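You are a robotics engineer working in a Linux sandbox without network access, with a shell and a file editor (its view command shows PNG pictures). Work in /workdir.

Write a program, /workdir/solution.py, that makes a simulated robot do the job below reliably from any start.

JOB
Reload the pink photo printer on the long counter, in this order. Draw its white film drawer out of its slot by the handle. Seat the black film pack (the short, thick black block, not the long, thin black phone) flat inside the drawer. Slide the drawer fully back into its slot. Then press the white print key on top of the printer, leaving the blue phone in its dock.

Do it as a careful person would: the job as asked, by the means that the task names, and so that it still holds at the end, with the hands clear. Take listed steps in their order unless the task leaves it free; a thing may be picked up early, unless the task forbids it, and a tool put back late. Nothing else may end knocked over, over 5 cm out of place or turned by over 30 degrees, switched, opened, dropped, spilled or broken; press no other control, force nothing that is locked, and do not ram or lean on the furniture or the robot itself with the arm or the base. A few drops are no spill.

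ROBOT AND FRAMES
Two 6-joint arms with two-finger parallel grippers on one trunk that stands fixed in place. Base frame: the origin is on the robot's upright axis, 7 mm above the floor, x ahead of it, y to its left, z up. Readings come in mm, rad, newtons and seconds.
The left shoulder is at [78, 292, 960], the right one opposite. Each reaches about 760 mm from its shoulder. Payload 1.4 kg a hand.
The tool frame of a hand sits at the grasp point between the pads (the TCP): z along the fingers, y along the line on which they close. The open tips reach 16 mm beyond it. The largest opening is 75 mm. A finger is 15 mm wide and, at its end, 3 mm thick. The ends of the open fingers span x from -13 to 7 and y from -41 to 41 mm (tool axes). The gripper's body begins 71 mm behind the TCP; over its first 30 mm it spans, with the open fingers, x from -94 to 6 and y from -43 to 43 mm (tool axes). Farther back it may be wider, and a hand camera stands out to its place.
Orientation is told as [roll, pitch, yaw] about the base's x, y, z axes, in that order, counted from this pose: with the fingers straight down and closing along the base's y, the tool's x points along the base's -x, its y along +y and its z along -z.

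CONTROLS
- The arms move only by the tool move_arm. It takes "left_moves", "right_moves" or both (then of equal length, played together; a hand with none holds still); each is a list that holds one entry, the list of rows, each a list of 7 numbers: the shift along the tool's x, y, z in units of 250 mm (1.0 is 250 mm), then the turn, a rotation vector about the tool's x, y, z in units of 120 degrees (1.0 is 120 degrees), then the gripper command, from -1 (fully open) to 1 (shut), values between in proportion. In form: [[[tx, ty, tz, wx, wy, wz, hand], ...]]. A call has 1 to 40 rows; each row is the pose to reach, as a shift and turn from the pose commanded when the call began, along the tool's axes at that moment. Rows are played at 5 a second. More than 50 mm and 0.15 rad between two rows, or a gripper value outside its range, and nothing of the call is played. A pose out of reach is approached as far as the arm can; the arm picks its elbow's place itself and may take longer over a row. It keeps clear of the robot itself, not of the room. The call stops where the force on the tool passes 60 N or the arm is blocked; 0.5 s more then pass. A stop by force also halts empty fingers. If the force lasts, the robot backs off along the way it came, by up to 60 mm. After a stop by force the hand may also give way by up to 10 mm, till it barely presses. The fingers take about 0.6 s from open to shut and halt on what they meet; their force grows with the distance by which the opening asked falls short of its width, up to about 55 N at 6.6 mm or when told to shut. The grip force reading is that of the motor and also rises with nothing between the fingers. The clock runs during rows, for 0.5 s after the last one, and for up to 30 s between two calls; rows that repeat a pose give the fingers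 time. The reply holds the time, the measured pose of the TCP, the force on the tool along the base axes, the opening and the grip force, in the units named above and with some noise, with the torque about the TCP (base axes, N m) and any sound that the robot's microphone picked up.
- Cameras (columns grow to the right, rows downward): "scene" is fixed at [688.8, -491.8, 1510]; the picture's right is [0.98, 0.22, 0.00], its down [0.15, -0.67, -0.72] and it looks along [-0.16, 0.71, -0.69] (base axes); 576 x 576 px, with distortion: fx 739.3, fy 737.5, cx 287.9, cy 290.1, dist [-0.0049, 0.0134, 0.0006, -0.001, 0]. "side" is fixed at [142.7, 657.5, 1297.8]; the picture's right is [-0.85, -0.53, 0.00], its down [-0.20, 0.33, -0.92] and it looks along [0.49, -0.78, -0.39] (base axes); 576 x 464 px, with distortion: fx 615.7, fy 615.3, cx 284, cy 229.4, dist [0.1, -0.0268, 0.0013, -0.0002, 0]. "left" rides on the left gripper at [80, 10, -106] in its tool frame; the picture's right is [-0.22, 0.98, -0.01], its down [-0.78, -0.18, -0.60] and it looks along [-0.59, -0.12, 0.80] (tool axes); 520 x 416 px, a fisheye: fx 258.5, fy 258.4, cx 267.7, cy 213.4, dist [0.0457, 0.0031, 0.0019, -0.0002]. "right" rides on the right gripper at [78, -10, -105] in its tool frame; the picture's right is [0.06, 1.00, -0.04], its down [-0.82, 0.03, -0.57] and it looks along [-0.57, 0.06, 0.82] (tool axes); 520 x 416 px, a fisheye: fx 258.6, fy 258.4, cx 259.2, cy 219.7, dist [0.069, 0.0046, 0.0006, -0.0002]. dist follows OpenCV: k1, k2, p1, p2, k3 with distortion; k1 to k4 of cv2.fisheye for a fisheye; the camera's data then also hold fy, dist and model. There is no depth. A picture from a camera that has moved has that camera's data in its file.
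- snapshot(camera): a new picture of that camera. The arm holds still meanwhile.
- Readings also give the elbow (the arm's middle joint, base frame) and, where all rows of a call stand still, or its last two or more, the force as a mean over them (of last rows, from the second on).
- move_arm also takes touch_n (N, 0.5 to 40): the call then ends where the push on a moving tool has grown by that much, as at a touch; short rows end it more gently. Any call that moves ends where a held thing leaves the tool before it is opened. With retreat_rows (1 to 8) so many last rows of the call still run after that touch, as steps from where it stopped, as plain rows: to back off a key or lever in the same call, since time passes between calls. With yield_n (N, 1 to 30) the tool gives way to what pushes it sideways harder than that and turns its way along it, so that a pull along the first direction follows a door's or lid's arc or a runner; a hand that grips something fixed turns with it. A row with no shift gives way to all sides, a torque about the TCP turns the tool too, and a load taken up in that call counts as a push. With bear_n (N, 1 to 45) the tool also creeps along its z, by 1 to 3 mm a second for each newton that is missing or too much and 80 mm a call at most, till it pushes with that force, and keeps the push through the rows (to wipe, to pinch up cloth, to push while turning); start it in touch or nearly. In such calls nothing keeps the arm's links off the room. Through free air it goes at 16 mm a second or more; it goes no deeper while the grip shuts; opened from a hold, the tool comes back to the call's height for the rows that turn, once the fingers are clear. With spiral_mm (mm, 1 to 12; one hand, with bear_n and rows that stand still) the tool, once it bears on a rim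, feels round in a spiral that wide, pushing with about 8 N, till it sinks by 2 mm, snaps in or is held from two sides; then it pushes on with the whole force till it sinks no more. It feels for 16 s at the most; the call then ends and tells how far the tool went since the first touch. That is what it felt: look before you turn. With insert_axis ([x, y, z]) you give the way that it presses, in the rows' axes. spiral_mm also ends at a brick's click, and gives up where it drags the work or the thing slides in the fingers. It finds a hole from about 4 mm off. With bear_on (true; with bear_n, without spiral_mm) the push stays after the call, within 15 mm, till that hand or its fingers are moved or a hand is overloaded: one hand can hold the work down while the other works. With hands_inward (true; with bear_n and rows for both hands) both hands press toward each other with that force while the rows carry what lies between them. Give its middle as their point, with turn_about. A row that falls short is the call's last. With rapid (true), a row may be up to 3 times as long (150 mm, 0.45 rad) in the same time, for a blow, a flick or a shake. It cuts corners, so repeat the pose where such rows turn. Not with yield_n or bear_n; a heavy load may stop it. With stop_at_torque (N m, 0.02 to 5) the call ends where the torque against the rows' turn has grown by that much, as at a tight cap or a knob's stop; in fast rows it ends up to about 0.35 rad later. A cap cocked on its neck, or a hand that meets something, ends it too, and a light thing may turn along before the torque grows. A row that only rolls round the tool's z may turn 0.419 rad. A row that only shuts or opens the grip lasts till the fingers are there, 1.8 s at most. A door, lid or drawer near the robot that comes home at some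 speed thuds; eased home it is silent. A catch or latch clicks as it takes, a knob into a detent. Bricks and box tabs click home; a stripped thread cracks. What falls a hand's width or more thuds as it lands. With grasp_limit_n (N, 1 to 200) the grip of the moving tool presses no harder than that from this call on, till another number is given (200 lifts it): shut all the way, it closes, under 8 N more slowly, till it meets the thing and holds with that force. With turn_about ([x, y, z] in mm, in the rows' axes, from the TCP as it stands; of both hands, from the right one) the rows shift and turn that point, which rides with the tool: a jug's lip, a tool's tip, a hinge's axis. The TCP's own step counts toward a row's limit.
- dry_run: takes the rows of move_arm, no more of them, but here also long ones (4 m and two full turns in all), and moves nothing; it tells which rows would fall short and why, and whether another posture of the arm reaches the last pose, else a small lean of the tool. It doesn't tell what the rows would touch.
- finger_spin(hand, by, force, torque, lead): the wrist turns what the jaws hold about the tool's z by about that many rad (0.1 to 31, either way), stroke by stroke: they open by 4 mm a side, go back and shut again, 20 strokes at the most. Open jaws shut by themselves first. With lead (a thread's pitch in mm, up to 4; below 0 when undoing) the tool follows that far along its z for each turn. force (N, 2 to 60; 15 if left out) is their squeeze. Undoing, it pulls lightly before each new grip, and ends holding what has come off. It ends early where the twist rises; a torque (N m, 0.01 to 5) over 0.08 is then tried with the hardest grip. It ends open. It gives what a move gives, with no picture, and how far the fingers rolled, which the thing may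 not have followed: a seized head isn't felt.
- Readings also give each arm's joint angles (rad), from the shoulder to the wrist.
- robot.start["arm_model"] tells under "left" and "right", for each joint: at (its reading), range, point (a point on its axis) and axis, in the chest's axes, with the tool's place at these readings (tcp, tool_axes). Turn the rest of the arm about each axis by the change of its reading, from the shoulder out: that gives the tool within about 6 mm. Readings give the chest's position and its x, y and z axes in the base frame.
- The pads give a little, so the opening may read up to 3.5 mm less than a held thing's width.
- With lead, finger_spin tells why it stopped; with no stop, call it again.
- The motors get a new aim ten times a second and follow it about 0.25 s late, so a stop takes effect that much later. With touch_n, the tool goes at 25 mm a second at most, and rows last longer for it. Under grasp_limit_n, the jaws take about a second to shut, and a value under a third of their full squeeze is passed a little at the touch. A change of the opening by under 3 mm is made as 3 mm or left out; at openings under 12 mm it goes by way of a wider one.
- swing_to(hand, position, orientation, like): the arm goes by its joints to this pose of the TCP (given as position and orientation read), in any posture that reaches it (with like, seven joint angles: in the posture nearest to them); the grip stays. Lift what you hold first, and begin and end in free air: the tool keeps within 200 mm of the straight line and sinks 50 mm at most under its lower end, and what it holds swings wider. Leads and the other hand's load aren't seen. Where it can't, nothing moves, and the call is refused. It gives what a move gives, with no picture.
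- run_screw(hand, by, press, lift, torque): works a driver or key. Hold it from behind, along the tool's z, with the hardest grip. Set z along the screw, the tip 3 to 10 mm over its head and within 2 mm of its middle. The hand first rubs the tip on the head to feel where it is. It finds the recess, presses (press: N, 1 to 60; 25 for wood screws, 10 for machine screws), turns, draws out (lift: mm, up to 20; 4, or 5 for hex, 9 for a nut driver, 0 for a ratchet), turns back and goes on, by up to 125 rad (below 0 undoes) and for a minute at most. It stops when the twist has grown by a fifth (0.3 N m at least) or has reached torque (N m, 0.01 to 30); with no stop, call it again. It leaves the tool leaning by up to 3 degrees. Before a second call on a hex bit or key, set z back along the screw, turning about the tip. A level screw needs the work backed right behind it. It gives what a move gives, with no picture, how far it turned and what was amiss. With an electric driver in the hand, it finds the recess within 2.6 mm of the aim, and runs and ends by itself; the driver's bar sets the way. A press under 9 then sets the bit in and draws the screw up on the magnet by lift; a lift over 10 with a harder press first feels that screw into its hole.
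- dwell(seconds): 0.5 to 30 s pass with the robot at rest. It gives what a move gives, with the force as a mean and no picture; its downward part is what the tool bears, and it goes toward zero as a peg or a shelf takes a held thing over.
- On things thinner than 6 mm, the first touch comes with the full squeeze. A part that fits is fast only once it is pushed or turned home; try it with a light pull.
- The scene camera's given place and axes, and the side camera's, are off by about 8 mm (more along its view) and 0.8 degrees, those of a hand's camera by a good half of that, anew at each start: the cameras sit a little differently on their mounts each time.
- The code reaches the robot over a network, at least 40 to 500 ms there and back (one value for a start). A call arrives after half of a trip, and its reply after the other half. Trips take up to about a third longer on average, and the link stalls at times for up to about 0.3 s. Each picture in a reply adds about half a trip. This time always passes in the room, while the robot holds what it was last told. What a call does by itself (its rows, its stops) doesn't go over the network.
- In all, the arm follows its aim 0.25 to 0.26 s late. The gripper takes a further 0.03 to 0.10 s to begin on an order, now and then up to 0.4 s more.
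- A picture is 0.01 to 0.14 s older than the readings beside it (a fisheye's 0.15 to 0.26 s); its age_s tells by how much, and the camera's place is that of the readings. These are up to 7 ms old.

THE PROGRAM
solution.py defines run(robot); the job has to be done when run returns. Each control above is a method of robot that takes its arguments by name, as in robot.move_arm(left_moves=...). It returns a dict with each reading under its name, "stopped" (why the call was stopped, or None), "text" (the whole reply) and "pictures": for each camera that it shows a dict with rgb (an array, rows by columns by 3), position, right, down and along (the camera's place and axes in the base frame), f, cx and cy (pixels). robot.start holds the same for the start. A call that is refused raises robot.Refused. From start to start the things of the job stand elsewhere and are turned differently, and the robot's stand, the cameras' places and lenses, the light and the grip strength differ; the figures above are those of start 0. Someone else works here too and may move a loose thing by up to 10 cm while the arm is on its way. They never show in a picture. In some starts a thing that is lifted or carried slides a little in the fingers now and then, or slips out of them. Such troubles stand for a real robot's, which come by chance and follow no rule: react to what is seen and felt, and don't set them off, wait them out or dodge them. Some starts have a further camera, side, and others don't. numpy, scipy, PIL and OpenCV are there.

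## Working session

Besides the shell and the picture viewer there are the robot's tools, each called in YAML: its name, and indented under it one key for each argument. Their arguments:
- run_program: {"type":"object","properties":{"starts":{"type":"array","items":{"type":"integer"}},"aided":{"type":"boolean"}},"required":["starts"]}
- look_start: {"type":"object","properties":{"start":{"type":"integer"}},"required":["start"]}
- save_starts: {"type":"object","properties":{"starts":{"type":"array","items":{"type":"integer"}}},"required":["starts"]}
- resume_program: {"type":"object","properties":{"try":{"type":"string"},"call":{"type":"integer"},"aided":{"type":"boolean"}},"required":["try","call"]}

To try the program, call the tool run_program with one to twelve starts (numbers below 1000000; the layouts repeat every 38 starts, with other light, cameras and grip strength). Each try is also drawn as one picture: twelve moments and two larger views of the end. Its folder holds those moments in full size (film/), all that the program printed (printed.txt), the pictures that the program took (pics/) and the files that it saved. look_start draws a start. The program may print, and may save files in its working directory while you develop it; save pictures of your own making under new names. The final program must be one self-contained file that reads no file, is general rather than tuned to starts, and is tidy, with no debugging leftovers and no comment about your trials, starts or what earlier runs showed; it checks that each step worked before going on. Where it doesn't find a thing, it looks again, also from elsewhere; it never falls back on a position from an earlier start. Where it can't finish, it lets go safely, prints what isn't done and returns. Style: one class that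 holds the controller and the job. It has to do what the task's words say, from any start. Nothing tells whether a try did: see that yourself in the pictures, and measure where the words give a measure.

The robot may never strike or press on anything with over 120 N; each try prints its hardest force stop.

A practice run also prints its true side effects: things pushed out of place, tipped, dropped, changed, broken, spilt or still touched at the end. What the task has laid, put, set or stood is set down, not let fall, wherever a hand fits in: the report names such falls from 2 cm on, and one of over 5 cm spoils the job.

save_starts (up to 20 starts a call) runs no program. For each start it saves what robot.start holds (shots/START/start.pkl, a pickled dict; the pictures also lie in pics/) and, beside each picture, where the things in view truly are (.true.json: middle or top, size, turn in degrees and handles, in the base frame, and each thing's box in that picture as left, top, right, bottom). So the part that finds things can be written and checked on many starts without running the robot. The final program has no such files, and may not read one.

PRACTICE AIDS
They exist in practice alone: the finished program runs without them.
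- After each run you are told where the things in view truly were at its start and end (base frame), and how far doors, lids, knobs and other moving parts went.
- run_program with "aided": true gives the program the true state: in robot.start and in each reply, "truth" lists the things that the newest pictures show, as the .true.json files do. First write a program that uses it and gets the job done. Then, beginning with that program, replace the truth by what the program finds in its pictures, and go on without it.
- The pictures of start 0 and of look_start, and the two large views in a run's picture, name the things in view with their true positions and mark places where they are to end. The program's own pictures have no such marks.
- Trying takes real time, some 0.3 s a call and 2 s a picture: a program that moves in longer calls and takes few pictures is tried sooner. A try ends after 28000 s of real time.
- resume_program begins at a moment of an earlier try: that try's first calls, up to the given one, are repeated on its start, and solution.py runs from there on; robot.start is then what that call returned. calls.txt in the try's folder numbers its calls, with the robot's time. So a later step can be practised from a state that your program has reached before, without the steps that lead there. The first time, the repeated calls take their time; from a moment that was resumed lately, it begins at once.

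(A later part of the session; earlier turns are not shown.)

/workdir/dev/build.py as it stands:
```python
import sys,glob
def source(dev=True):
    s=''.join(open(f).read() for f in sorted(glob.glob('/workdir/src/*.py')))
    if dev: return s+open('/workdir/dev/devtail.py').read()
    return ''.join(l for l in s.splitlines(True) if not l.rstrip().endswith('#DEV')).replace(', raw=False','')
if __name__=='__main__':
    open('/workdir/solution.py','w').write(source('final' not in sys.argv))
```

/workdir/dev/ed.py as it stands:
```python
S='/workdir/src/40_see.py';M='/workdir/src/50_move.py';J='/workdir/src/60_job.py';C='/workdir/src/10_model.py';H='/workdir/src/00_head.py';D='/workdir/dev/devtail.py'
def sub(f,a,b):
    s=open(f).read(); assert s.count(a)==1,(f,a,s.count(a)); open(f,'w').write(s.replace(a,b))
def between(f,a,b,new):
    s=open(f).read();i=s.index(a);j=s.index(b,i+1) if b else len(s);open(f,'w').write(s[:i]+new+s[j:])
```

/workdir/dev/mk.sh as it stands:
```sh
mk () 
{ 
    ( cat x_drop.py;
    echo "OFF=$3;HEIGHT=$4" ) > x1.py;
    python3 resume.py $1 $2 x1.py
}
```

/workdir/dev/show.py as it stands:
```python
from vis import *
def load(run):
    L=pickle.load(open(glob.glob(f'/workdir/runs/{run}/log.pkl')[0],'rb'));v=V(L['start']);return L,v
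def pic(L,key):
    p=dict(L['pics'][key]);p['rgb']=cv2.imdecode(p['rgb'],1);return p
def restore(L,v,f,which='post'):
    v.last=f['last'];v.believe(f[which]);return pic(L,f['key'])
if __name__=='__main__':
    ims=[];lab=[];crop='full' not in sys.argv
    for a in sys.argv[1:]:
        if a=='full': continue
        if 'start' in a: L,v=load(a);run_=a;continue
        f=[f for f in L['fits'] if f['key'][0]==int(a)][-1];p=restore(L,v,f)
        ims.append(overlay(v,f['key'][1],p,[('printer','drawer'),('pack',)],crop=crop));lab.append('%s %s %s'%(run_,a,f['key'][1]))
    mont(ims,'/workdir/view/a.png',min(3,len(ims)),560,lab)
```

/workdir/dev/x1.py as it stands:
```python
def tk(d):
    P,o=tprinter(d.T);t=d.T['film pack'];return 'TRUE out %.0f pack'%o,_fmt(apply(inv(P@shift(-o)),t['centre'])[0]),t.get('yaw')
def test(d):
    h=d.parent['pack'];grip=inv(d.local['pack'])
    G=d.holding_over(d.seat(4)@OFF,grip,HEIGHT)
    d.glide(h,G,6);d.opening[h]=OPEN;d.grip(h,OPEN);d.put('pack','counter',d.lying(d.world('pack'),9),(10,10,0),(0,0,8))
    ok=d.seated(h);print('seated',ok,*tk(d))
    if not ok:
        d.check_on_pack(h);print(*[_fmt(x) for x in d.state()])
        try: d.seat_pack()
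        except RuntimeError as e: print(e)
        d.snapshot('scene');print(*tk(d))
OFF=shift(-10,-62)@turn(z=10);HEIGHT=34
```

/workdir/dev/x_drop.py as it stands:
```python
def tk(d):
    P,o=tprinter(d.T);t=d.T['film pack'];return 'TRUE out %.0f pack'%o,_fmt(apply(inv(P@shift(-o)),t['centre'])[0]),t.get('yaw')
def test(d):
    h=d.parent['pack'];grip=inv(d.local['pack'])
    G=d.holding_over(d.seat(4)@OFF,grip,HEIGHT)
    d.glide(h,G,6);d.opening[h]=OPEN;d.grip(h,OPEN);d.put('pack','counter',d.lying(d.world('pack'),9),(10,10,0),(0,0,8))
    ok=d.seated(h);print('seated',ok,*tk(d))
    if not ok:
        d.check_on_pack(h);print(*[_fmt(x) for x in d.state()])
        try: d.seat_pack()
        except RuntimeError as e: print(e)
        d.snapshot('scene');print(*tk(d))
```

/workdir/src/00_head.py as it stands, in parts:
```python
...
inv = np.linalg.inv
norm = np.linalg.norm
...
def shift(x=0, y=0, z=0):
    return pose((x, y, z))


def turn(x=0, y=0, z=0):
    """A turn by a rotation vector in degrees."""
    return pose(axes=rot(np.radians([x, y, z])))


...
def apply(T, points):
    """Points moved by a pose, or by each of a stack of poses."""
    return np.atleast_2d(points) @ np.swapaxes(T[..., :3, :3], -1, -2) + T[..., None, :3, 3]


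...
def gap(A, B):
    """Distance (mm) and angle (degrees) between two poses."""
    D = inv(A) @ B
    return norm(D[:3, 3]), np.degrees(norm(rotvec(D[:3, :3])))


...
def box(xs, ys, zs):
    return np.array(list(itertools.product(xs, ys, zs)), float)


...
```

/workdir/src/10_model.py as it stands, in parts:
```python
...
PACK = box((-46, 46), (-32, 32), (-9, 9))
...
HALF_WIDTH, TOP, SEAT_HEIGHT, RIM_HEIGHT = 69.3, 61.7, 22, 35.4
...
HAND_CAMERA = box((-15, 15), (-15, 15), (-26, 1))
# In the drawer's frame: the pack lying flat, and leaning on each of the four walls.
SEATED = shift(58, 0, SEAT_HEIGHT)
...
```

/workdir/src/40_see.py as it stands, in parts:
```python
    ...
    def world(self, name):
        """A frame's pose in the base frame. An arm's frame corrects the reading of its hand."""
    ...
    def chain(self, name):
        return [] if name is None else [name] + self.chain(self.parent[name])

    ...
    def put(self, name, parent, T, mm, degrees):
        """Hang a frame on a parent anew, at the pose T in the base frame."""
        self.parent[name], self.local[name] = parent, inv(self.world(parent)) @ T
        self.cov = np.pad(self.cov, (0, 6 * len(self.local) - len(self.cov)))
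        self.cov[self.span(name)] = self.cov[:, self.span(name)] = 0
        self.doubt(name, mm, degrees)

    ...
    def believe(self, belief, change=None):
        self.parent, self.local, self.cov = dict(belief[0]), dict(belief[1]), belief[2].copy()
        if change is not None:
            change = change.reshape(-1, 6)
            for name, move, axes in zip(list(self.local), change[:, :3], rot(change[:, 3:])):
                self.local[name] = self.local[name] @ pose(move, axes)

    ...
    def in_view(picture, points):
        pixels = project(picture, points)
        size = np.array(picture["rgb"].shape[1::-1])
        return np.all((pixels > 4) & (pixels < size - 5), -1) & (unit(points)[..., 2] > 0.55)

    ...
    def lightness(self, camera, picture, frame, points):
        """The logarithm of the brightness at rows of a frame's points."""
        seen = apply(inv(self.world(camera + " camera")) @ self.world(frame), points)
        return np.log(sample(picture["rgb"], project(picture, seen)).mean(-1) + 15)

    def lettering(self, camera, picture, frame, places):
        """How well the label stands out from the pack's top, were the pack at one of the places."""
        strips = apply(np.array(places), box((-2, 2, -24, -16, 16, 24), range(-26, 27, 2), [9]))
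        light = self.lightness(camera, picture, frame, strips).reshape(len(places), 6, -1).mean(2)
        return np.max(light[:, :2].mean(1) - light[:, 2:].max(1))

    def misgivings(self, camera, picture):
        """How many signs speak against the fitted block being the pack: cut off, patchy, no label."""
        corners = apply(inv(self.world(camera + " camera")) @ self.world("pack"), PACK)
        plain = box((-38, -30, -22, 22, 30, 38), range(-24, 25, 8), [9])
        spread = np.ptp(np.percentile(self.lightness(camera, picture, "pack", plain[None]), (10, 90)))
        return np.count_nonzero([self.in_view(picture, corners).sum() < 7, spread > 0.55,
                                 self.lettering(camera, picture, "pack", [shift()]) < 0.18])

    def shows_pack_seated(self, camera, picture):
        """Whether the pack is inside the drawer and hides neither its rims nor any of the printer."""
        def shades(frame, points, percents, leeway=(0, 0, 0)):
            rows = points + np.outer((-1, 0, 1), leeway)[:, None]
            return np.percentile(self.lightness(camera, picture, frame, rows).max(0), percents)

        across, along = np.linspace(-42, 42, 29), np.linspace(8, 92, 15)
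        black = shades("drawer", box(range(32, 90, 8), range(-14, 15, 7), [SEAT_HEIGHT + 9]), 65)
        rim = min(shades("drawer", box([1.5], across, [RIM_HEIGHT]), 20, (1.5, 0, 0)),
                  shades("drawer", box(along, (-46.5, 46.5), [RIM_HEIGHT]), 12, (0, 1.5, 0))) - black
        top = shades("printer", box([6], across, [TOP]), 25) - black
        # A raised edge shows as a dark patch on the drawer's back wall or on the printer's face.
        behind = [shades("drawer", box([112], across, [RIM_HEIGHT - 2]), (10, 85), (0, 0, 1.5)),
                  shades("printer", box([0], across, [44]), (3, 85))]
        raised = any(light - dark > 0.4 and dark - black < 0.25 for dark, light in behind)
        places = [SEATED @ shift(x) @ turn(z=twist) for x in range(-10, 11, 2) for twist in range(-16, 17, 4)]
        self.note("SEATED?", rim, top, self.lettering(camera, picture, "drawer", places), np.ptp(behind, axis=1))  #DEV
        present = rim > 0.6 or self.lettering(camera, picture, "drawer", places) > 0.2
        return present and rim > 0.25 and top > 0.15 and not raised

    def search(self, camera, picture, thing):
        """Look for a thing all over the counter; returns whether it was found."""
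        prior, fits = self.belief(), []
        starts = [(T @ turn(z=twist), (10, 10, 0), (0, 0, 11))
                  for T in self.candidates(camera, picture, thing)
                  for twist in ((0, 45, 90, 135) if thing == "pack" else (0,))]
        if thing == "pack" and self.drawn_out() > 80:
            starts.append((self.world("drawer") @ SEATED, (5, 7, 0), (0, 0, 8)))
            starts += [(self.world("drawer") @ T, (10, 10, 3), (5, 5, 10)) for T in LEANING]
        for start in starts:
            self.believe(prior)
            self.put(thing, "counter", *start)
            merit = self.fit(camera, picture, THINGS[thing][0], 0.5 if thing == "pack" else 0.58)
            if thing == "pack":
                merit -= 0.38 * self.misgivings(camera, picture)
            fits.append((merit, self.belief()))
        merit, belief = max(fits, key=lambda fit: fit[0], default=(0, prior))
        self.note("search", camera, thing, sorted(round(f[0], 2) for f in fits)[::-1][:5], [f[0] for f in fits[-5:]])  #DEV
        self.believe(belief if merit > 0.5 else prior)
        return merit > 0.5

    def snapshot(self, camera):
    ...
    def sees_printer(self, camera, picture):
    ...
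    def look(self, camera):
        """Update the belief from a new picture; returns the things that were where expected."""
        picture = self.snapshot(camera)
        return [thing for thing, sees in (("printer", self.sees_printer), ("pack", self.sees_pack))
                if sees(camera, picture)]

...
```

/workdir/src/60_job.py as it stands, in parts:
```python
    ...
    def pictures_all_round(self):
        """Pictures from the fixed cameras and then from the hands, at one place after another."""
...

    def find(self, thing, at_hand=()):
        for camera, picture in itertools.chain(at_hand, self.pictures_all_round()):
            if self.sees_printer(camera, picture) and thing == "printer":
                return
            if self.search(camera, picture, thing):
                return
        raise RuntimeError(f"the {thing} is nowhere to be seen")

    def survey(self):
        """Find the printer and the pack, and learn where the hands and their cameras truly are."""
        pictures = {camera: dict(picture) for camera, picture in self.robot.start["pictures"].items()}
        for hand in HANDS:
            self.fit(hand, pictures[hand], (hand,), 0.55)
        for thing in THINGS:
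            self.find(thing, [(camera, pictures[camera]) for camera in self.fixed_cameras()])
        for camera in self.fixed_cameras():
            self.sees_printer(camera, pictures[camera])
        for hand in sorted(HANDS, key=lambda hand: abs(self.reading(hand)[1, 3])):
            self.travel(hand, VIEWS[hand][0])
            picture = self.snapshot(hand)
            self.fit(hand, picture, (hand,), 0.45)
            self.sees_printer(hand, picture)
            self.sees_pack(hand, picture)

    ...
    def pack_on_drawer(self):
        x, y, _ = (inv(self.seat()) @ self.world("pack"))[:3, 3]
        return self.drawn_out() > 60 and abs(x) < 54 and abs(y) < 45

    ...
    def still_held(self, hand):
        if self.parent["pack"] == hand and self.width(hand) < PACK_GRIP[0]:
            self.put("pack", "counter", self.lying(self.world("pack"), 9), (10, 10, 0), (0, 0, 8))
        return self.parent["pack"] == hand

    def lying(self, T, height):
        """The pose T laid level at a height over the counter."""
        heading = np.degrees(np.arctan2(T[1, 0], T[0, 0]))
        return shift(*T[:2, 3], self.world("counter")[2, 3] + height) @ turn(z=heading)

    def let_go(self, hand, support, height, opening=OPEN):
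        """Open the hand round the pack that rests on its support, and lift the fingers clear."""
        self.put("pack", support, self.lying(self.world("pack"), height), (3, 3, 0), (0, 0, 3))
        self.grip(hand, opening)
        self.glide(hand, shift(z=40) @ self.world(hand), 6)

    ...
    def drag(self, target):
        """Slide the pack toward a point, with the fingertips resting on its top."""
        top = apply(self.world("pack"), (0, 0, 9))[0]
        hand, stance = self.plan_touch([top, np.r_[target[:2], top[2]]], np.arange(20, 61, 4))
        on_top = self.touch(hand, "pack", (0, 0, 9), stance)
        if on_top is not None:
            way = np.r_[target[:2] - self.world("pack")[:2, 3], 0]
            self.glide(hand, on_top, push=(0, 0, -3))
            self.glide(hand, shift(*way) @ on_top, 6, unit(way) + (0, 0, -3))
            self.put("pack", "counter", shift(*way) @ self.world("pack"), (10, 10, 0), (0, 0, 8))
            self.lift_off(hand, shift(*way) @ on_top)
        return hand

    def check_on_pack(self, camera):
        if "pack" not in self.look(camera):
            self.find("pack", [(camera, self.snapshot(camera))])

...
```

```bash
cd /workdir/dev && grep "search" ../runs/038_start39/notes.txt | cut -c1-120; python3 show.py 038_start39 6 9 10 full; cat tfalse.py tf2.py
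```

```text
8 96s search left pack [0.25 -0.38 -0.38 -0.38 -0.38] [-0.38 0.25 -0.76 -0.76 -0.38]
9 96s search scene pack [0.01 -0.00 -0.00 0.00 0.00] [0.01 -0.00 -0.00 -0.01 -0.05]
10 96s search side pack [0.22 0.22 0.21 0.21 -0.19] [-0.38 0.22 0.21 0.22 0.21]
12 101s search left pack [0.32 0.22 0.21 0.17 0.15] [-0.38 0.22 0.32 0.13 0.21]
13 101s search scene pack [0.34 0.29 0.26 0.00 0.00] [-0.02 -0.10 0.34 0.26 0.29]
16 110s search right pack [0.24 0.22 0.14 -0.19 -0.26] [-0.19 -0.38 0.24 0.14 0.22]
17 110s search scene pack [-0.05 -0.38 -0.38 -0.38 -0.38] [-0.76 -0.76 -0.76 -0.05 -0.76]
20 119s search left pack [0.22 -0.11 -0.11 -0.25 -0.38] [-0.11 -0.38 0.22 -0.11 -0.38]
21 119s search scene pack [0.30 0.04 0.00 -0.00 0.00] [0.04 0.30 -0.12 -0.00 0.00]
24 130s search right pack [0.23 0.21 -0.38 -0.38 -0.38] [-0.38 0.21 0.23 -0.38 -0.38]
25 130s search scene pack [0.17 0.00 -0.38 -0.38 -0.38] [-0.76 -0.76 -0.76 -0.76 -0.38]
28 139s search left pack [0.25 0.18 0.14 -0.16 -0.38] [0.18 0.14 0.25 -0.38 -0.76]
29 139s search scene pack [0.35 0.32 0.32 0.21 0.17] [0.35 0.21 0.17 0.32 0.32]
32 146s search right pack [0.25 0.14 -0.22 -0.23 -0.38] [-0.23 -0.38 0.25 -0.22 -0.38]
33 146s search scene pack [0.33 0.29 0.22 -0.05 -0.09] [0.29 0.22 -0.05 -0.09 0.33]
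from show import *
from multiprocessing import Pool
def feats(v,c,p):
    prior=v.belief();out=[]
    for T in v.candidates(c,p,'pack'):
        for tw in (0,45,90,135):
            v.believe(prior);v.put('pack','counter',T@turn(z=tw),(10,10,0),(0,0,11));v.insearch=True
            m=v.fit(c,p,('pack',),.3)
            if m:
                d=v.dev[0];K=inv(v.world('printer'))@v.world('pack')
                top=v.lightness(c,p,'pack',box((-38,-30,-22,22,30,38),range(-24,25,8),[9])[None])[0]
                ring=v.lightness(c,p,'pack',np.r_[box((-75,75),range(-60,61,15),[-9]),box(range(-60,61,15),(-60,60),[-9])][None])[0]
                vis=v.in_view(p,apply(inv(v.world(c+' camera'))@v.world('pack'),PACK)).sum()
                out.append(dict(m=m,let=v.lettering(c,p,'pack',[shift()]),n=len(d['w']),K=K[:3,3],W=v.world('pack')[:3,3],dark=np.median(ring)-np.median(top),spread=np.percentile(top,90)-np.percentile(top,10),vis=vis,dist=norm((inv(v.world(c+' camera'))@v.world('pack'))[:3,3])))
    v.believe(prior);return out
def one(run):
    L,v=load(run);rng=np.random.default_rng(0);res=[]
    pos=[f for f in L['fits'] if f['frames'][0]=='pack' and f['merit']>.7 and f['post'][0]['pack']=='counter']
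    neg=[f for f in L['fits'] if f['frames'][0]=='printer' and f['merit'] and f['post'][0]['pack']=='drawer']
    for kind,fs,k in (('pos',pos,9),('neg',neg,6)):
        for i in rng.permutation(len(fs))[:k]:
            f=fs[i];p=restore(L,v,f);W=v.world('pack')[:3,3]
            res.append((run,f['key'],kind,W,feats(v,f['key'][1],p)))
    return res
if __name__=='__main__':
    runs=[r.split('/')[-2] for r in sorted(glob.glob('../runs/*/log.pkl')) if r.split('/')[-2][:3] in ('009','010','026','027') and '009_start5' not in r]
    R=sum(Pool(2).map(one,runs,1),[]);pickle.dump(R,open('false.pkl','wb'))
import pickle,numpy as np
R=pickle.load(open('false.pkl','rb'));T=[];F=[];miss=[];N=[]
mis=lambda f:int(f['let']<.12)+int(f['vis']<7)+int(f['spread']>.55)
sc=lambda f:f['m']-.44*mis(f)
for run,key,kind,W,fs in R:
    e=lambda f:np.linalg.norm((f['W']-W)[:2])
    t=[f for f in fs if e(f)<8];o=[f for f in fs if e(f)>60];n=[f for f in fs if 8<=e(f)<=60]
    if kind=='pos':
        if t: T.append((run,key,max(t,key=sc)))
        else: miss.append((run[4:],key))
        if n and sc(max(n,key=sc))>.35: N.append((run,key,max(n,key=sc),e(max(n,key=sc)),sc(max(t,key=sc)) if t else 0))
    if o and sc(max(o,key=sc))>.3: F.append((run,key,max(o,key=sc)))
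print(len(R),len(T),'missed',len(miss))
def pr(r): f=r[2];print(r[0],r[1],'s%.2f m%.2f let%.2f n%d dark%.2f spr%.2f vis%d d%.0f'%(sc(f),f['m'],f['let'],f['n'],f['dark'],f['spread'],f['vis'],f['dist']),f['K'][:2].round(),np.round(r[3:],2))
print('true');[pr(r) for r in sorted(T,key=lambda r:sc(r[2]))[:16]]
print('false');[pr(r) for r in sorted(F,key=lambda r:-sc(r[2]))[:14]]
print('near');[pr(r) for r in sorted(N,key=lambda r:-sc(r[2]))[:14]]
```

View /workdir/view/a.png

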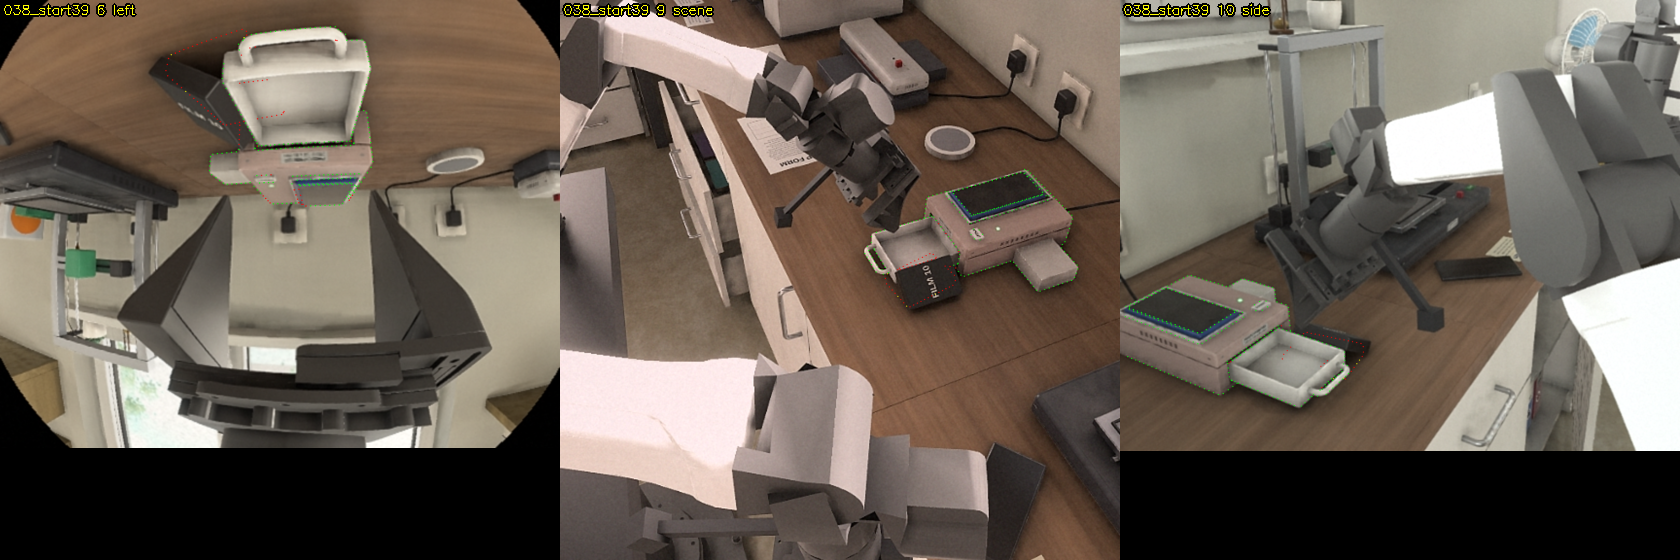

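```bash
cd /workdir/dev && python3 - <<'E'
import pickle,numpy as np
R=pickle.load(open('false.pkl','rb'));T=[];F=[];N=[]
for run,key,kind,W,fs in R:
    e=lambda f:np.linalg.norm((f['W']-W)[:2])
    ok=[f for f in fs if f['vis']>=7 and f['spread']<=.55]
    t=[f for f in ok if e(f)<8];o=[f for f in ok if e(f)>60]
    if kind=='pos' and t: T.append((max(f['m'] for f in t),key[1]))
    if o: f=max(o,key=lambda f:f['m']);F.append((round(f['m'],2),run,key,f['n'],round(f['dark'],2),round(f['spread'],2),round(f['dist']),f['K'][:2].round()))
for c in ('scene','side','left','right'): print(c,np.percentile([m for m,k in T if k==c] or [0],(0,10,25,50,75)).round(2))
for f in sorted(F,key=lambda f:-f[0])[:14]: print(*f)
E
```

```text
scene [0.59 0.76 0.83 0.87 0.9 ]
side [0.83 0.83 0.83 0.83 0.83]
left [0.67 0.79 0.88 0.91 0.94]
right [0.73 0.82 0.89 0.92 0.94]
0.82 009_start6 (7, 'right') 18 0.45 0.49 718 [ 68. 506.]
0.8 009_start6 (82, 'right') 16 0.14 0.51 702 [ 63. 518.]
0.8 010_start12 (9, 'right') 16 0.64 0.47 636 [ 61. 493.]
0.77 009_start6 (11, 'right') 14 0.57 0.26 664 [ 61. 481.]
0.77 010_start12 (7, 'right') 19 0.64 0.54 684 [ 74. 518.]
0.76 009_start6 (38, 'right') 13 0.55 0.37 723 [ 40. 463.]
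0.76 010_start10 (7, 'left') 21 0.32 0.21 560 [   2. -395.]
0.73 009_start6 (31, 'right') 16 0.4 0.35 677 [ 62. 519.]
0.72 009_start6 (33, 'right') 15 0.61 0.31 693 [ 67. 524.]
0.71 010_start8 (4, 'right') 43 0.46 0.2 388 [-128. -423.]
0.71 010_start9 (27, 'left') 19 0.22 0.34 542 [  -1. -372.]
0.71 026_start8 (4, 'right') 43 0.46 0.2 389 [-128. -423.]
0.7 010_start7 (73, 'right') 17 0.47 0.2 696 [175. 468.]
0.7 027_start19 (0, 'scene') 50 0.61 0.22 1110 [-170. -433.]
```

```bash
cd /workdir/dev && python3 - <<'E'
from ed import *
between(C,"# In the drawer's frame: the pack lying flat","SIDE =",'''# In the drawer's frame: the pack lying flat, and leaning on the walls from inside and outside.
SEATED = shift(58, 0, SEAT_HEIGHT)
LEANING = [shift(35, 0, 35) @ turn(y=17), shift(66, 0, 34) @ turn(y=-15), shift(-42, 0, 27) @ turn(y=-24)]
LEANING += [shift(x, y * side, z) @ turn(x=roll * side) for side in (1, -1)
            for x, y, z, roll in ((56, 18, 33, 22), (48, 77, 26, -33), (15, 77, 26, -33))]

''')
between(S,'    def misgivings','    def shows_pack_seated','''    def misgivings(self, camera, picture):
        """Count the signs against a fitted block being the pack: cut off, patchy, blank, far off."""
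        corners = apply(inv(self.world(camera + " camera")) @ self.world("pack"), PACK)
        plain = box((-38, -30, -22, 22, 30, 38), range(-24, 25, 8), [9])
        spread = np.ptp(np.percentile(self.lightness(camera, picture, "pack", plain[None]), (10, 90)))
        return np.count_nonzero([self.in_view(picture, corners).sum() < 7, spread > 0.55,
                                 self.lettering(camera, picture, "pack", [shift()]) < 0.18,
                                 gap(self.world("pack"), self.world("printer"))[0] > 370])

''')
sub(S,'def search(self, camera, picture, thing):','def search(self, camera, picture, thing, least=0.5):')
sub(S,'''        self.believe(belief if merit > 0.5 else prior)
        return merit > 0.5
''','''        self.believe(belief if merit > least else prior)
        return merit > least
''')
sub(S,'[f[0] for f in fits[-5:]]','[f[0] for f in fits[-10:]]')
between(J,'    def find(','    def survey','''    def find(self, thing, at_hand=()):
        """Search the pictures at hand and then all round; a second round is less demanding."""
        for least, first in ((0.5, at_hand), (0.38, ())):
            for camera, picture in itertools.chain(first, self.pictures_all_round()):
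                if self.sees_printer(camera, picture) and thing == "printer":
                    return
                if self.search(camera, picture, thing, least):
                    return
        raise RuntimeError(f"the {thing} is nowhere to be seen")

''')
sub(J,'''self.put("pack", "counter", shift(*way) @ self.world("pack"), (10, 10, 0), (0, 0, 8))''','''self.put("pack", "counter", shift(*way) @ self.lying(9), (10, 10, 0), (0, 0, 8))''')
sub(J,'''self.lying(self.world("pack"), 9)''','''self.lying(9)''')
sub(J,'''self.lying(self.world("pack"), height)''','''self.lying(height)''')
sub(J,'''    def lying(self, T, height):
        """The pose T laid level at a height over the counter."""
''','''    def lying(self, height):
        """The pack's pose, laid level at a height over the counter."""
        T = self.world("pack")
''')
sub(J,'''        if "pack" not in self.look(camera):
''','''        if self.pack_on_drawer() or "pack" not in self.look(camera):
''')
sub('x_drop.py',"d.lying(d.world('pack'),9)","d.lying(9)")
E
source mk.sh; mk 028_start39 61 "shift(-10,-62)@turn(z=10)" 34
```

```text
(no output)
```

resume_program:
  try: "028_start39"
  call: 61
  aided: true

```text
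start 39: the program ran to its end; ended at 210 s after 80 calls; force stops 0; side effects: none; picture: runs/039_start39/film.png
truly, at the start (base frame, mm): film drawer middle [747.0, 101.0, 822.0], slid to 0.0 (shut 0.0, open 110.0); film pack middle [614.0, 3.0, 814.0], turned 22.0 degrees; photo printer print key middle [728.0, 53.0, 868.0], slid to -0.0 (shut 0.0, open 3.0); mobile phone middle [589.0, -335.0, 810.0], turned 133.0 degrees; card pouch middle [579.0, -459.0, 805.0], turned 96.0 degrees; card pouch middle [593.0, -588.0, 805.0], turned 96.0 degrees; second counter top drawer middle [703.0, -144.0, 614.0], slid to 0.0 (shut 0.0, open 448.0); printer bed middle [830.0, -378.0, 865.0], slid to 0.0 (shut -50.0, open 65.0); filament printer switch middle [753.0, -557.0, 856.0], slid to 0.0 (shut 0.0, open 12.0)
truly, at the end (base frame, mm): film drawer middle [638.0, 93.0, 822.0], slid to 109.3 (shut 0.0, open 110.0); film pack middle [640.0, 96.0, 827.0], turned -85.0 degrees; film drawer top [642.0, 93.0, 818.0], turned -85.0 degrees; photo printer print key middle [728.0, 54.0, 868.0], slid to -0.0 (shut 0.0, open 3.0); mobile phone middle [802.0, 129.0, 871.0], turned 95.0 degrees; photo printer middle [797.0, 69.0, 838.0], turned -85.0 degrees; card pouch middle [579.0, -459.0, 805.0], turned 96.0 degrees; mobile phone middle [589.0, -335.0, 810.0], turned 133.0 degrees; card pouch middle [593.0, -588.0, 805.0], turned 96.0 degrees; charging pad middle [824.0, 368.0, 812.0], turned -75.0 degrees; second counter top drawer middle [703.0, -144.0, 614.0], slid to 0.0 (shut 0.0, open 448.0); photo printer cord middle [982.0, 95.0, 831.0]; trip form middle [517.0, 500.0, 805.0], its own corners [[576.0, 614.0, 805.0], [429.0, 593.0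, 805.0], [459.0, 385.0, 805.0], [605.0, 406.0, 805.0]], 100% lying open
truly, parts that move: film drawer slides from 0 (shut) to 110 (open) mm: 0 at the start, 0 to 110 on the way, 109.3 at the end; photo printer print key slides from 0 (shut) to 3 (open) mm: -0 at the start, -0 to -0 on the way, -0 at the end; second counter top drawer slides from 0 (shut) to 448 (open) mm: 0 at the start, 0 to 0 on the way, 0 at the end; printer bed slides from -50 (shut) to 65 (open) mm: 0 at the start, 0 to 0 on the way, 0 at the end; filament printer switch slides from 0 (shut) to 12 (open) mm: 0 at the start, 0 to 0 on the way, 0 at the end; printer gantry slides from 0 (shut) to 66 (open) mm: 0.1 at the start, 0.1 to 0.1 on the way, 0.1 at the end
seated False TRUE out 110 pack [42.3 -78.6 26.0] 95.0
P [696.8 108.0 803.8 5.5] out 109.8 K counter [-65.5 -79.7 24.1] [34.3 1.1 -1.0]
TRUE out 109 pack [56.6 2.9 22.0] -85.0
```

```bash
cd /workdir/dev && cut -c1-150 ../runs/039_start39/notes.txt | grep -v "printer OK\|trim\|glide\|travel\|steer"; python3 build.py
```

```text
4 94s     grip left 75 w 75.0 moved [-1.0 -1.5 -3.4]
6 96s SEATED? 0.08 -0.08 -0.09 [0.15 0.09]
7 96s   fit left pack OK 0.45 49 K counter [-66.8 -74.6 9.0] [-0.00 -0.00 1.0]
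8 96s search left pack [0.75 0.72 0.25 0.20 -0.38] [-0.38 0.25 0.20 -1.1 -0.76 -0.38 -0.76 -0.38 0.75 0.72]
8 96s   found True P [696.8 108.0 803.8 5.5] out 109.8 K counter [-65.5 -79.7 24.1] [34.3 1.1 -1.0]
8 96s ready 4.7 0.62 True
8 96s transfer 0.92 right [0.00 0.00 10.6] 35.0
11 109s   fit right pack OK 0.69 78 K counter [-65.9 -78.1 23.8] [34.2 0.60 -0.30]
14 112s   fit right pack OK 0.67 99 K counter [-65.2 -77.6 23.4] [34.2 0.30 -0.30]
17 117s at pack [2.2 2.8 2.9]
18 119s     grip right 0 w 20.9 moved [-1.5 -1.1 -7.7]
19 121s     grip right 75 w 74.5 moved [-0.90 8.7 8.8]
21 122s   fit right pack NO 0.26 99 K counter [-65.1 -77.7 23.4] [34.2 0.30 -0.20]
22 122s search right pack [-0.38 -0.38 -0.38 -0.38 -0.38] [-0.38 -0.76 -0.38 -1.1 -0.38 -0.38 -0.38 -0.76 -0.76 -0.76]
22 122s   found False P [696.6 105.9 804.0 5.7] out 109.8 K counter [-65.0 -77.6 23.4] [34.2 0.30 -0.20]
23 122s   fit scene printer NO 0.40 247 P [696.6 105.9 804.0 5.7] out 109.8
23 122s search scene pack [-0.23 -0.38 -0.38 -0.38 -0.38] [-0.76 -0.76 -0.76 -0.38 -0.76 -0.38 -0.38 -0.76 -0.76 -0.76]
23 122s   found False P [696.6 107.7 804.0 4.9] out 107.9 K counter [-64.8 -78.7 23.5] [34.2 0.30 0.10]
24 122s search side pack [0.20 0.15 -0.23 -0.38 -0.38] [-0.38 0.20 -0.76 -0.76 -0.38 -0.38 -0.38 0.15 -0.38 -0.38]
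24 122s   found False P [696.8 107.6 804.2 5.0] out 111.1 K counter [-65.1 -78.6 23.5] [34.2 0.30 0.00]
27 135s search left pack [0.51 0.42 0.23 0.22 0.20] [-0.38 0.23 0.20 -0.76 0.20 -0.38 -0.38 0.17 0.22 0.17]
27 135s   found True P [696.2 107.6 804.3 4.9] out 110.8 K counter [-60.2 -97.5 9.0] [-0.00 0.00 0.10]
27 135s ready 4.6 0.62 False
27 135s transfer 3.0 right [0.00 0.00 14.6] 45.6
30 146s   fit right pack OK 0.51 89 K counter [-60.2 -98.4 9.0] [-0.00 0.00 -1.8]
31 146s   fit scene pack OK 0.53 34 K counter [-59.6 -97.1 9.0] [-0.00 0.00 -7.3]
32 146s   fit right pack OK 0.52 89 K counter [-60.3 -98.0 9.0] [-0.00 0.00 -2.0]
33 146s search right pack [0.19 -0.38 -0.38 -0.38 -0.38] [-0.38 -0.76 0.19 -1.1 -0.76 -0.38 -0.76 -0.38 -0.76 -0.76]
33 146s   found False P [695.8 107.7 804.3 4.8] out 110.0 K counter [-59.4 -97.7 9.0] [-0.00 0.00 0.20]
34 146s search scene pack [0.30 0.29 0.21 -0.11 -0.11] [-0.76 -0.76 -0.76 -0.76 -0.76 -0.76 -0.76 -0.76 0.21 -0.11]
34 146s   found False P [695.9 107.7 804.3 4.8] out 110.0 K counter [-59.5 -97.8 9.0] [-0.00 0.00 0.30]
35 146s search side pack [0.52 0.52 0.31 0.23 0.16] [-0.38 0.16 -0.76 -0.76 -0.38 -0.38 -0.38 -0.76 0.31 0.23]
35 146s   found True P [694.4 107.5 804.5 4.9] out 110.0 K counter [-61.9 -97.1 9.0] [-0.00 0.00 -1.0]
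35 146s ready 6.5 0.62 False
35 146s transfer 3.0 right [0.00 0.00 14.6] 45.6
37 154s   fit right pack OK 0.54 90 K counter [-59.6 -98.1 9.0] [-0.00 0.00 -1.5]
38 154s   fit scene pack OK 0.77 32 K counter [-60.2 -99.9 9.0] [-0.00 0.00 -2.0]
41 157s   fit right pack OK 0.55 103 K counter [-58.9 -98.8 9.0] [-0.00 0.00 -1.3]
42 157s   fit scene pack OK 0.85 29 K counter [-60.6 -99.3 9.0] [-0.00 0.00 -2.5]
44 159s   fit right pack OK 0.56 102 K counter [-58.7 -98.6 9.0] [-0.00 0.00 -1.0]
45 159s   fit scene pack OK 0.81 28 K counter [-60.4 -100.1 9.0] [-0.00 0.00 -2.2]
46 162s at pack [0.23 0.91 -1.5]
47 164s     grip right 0 w 64.4 moved [0.00 -1.00 0.20]
50 167s   fit right pack OK 0.68 200 K right [-172.3 -135.1 32.7] [0.40 -0.30 1.4]
52 170s     grip right 75 w 74.5 moved [-0.40 -0.20 -1.1]
54 173s   fit right pack OK 0.77 101 K counter [-173.8 -130.7 9.0] [-0.00 0.00 0.50]
54 173s ready 0.62 0.62 False
54 173s load left [-15.0 0.00 10.7] 34.0 4
57 184s   fit left pack OK 0.86 85 K counter [-174.8 -130.7 9.0] [-0.00 0.00 0.60]
60 187s   fit left pack OK 0.85 95 K counter [-173.4 -128.4 9.0] [-0.00 0.00 0.20]
62 188s   fit left pack OK 0.88 98 K counter [-173.5 -130.2 9.0] [-0.00 0.00 0.50]
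63 190s at pack [0.61 0.19 2.1]
64 192s     grip left 0 w 63.3 moved [0.00 -0.50 -2.7]
67 197s   fit left pack OK 0.88 174 K left [-57.5 -1.6 66.9] [0.20 -10.9 -0.10]
76 206s     grip left 72 w 72.4 moved [1.3 -0.50 -3.4]
79 209s SEATED? 0.75 0.60 -0.04 [0.14 0.12]
```

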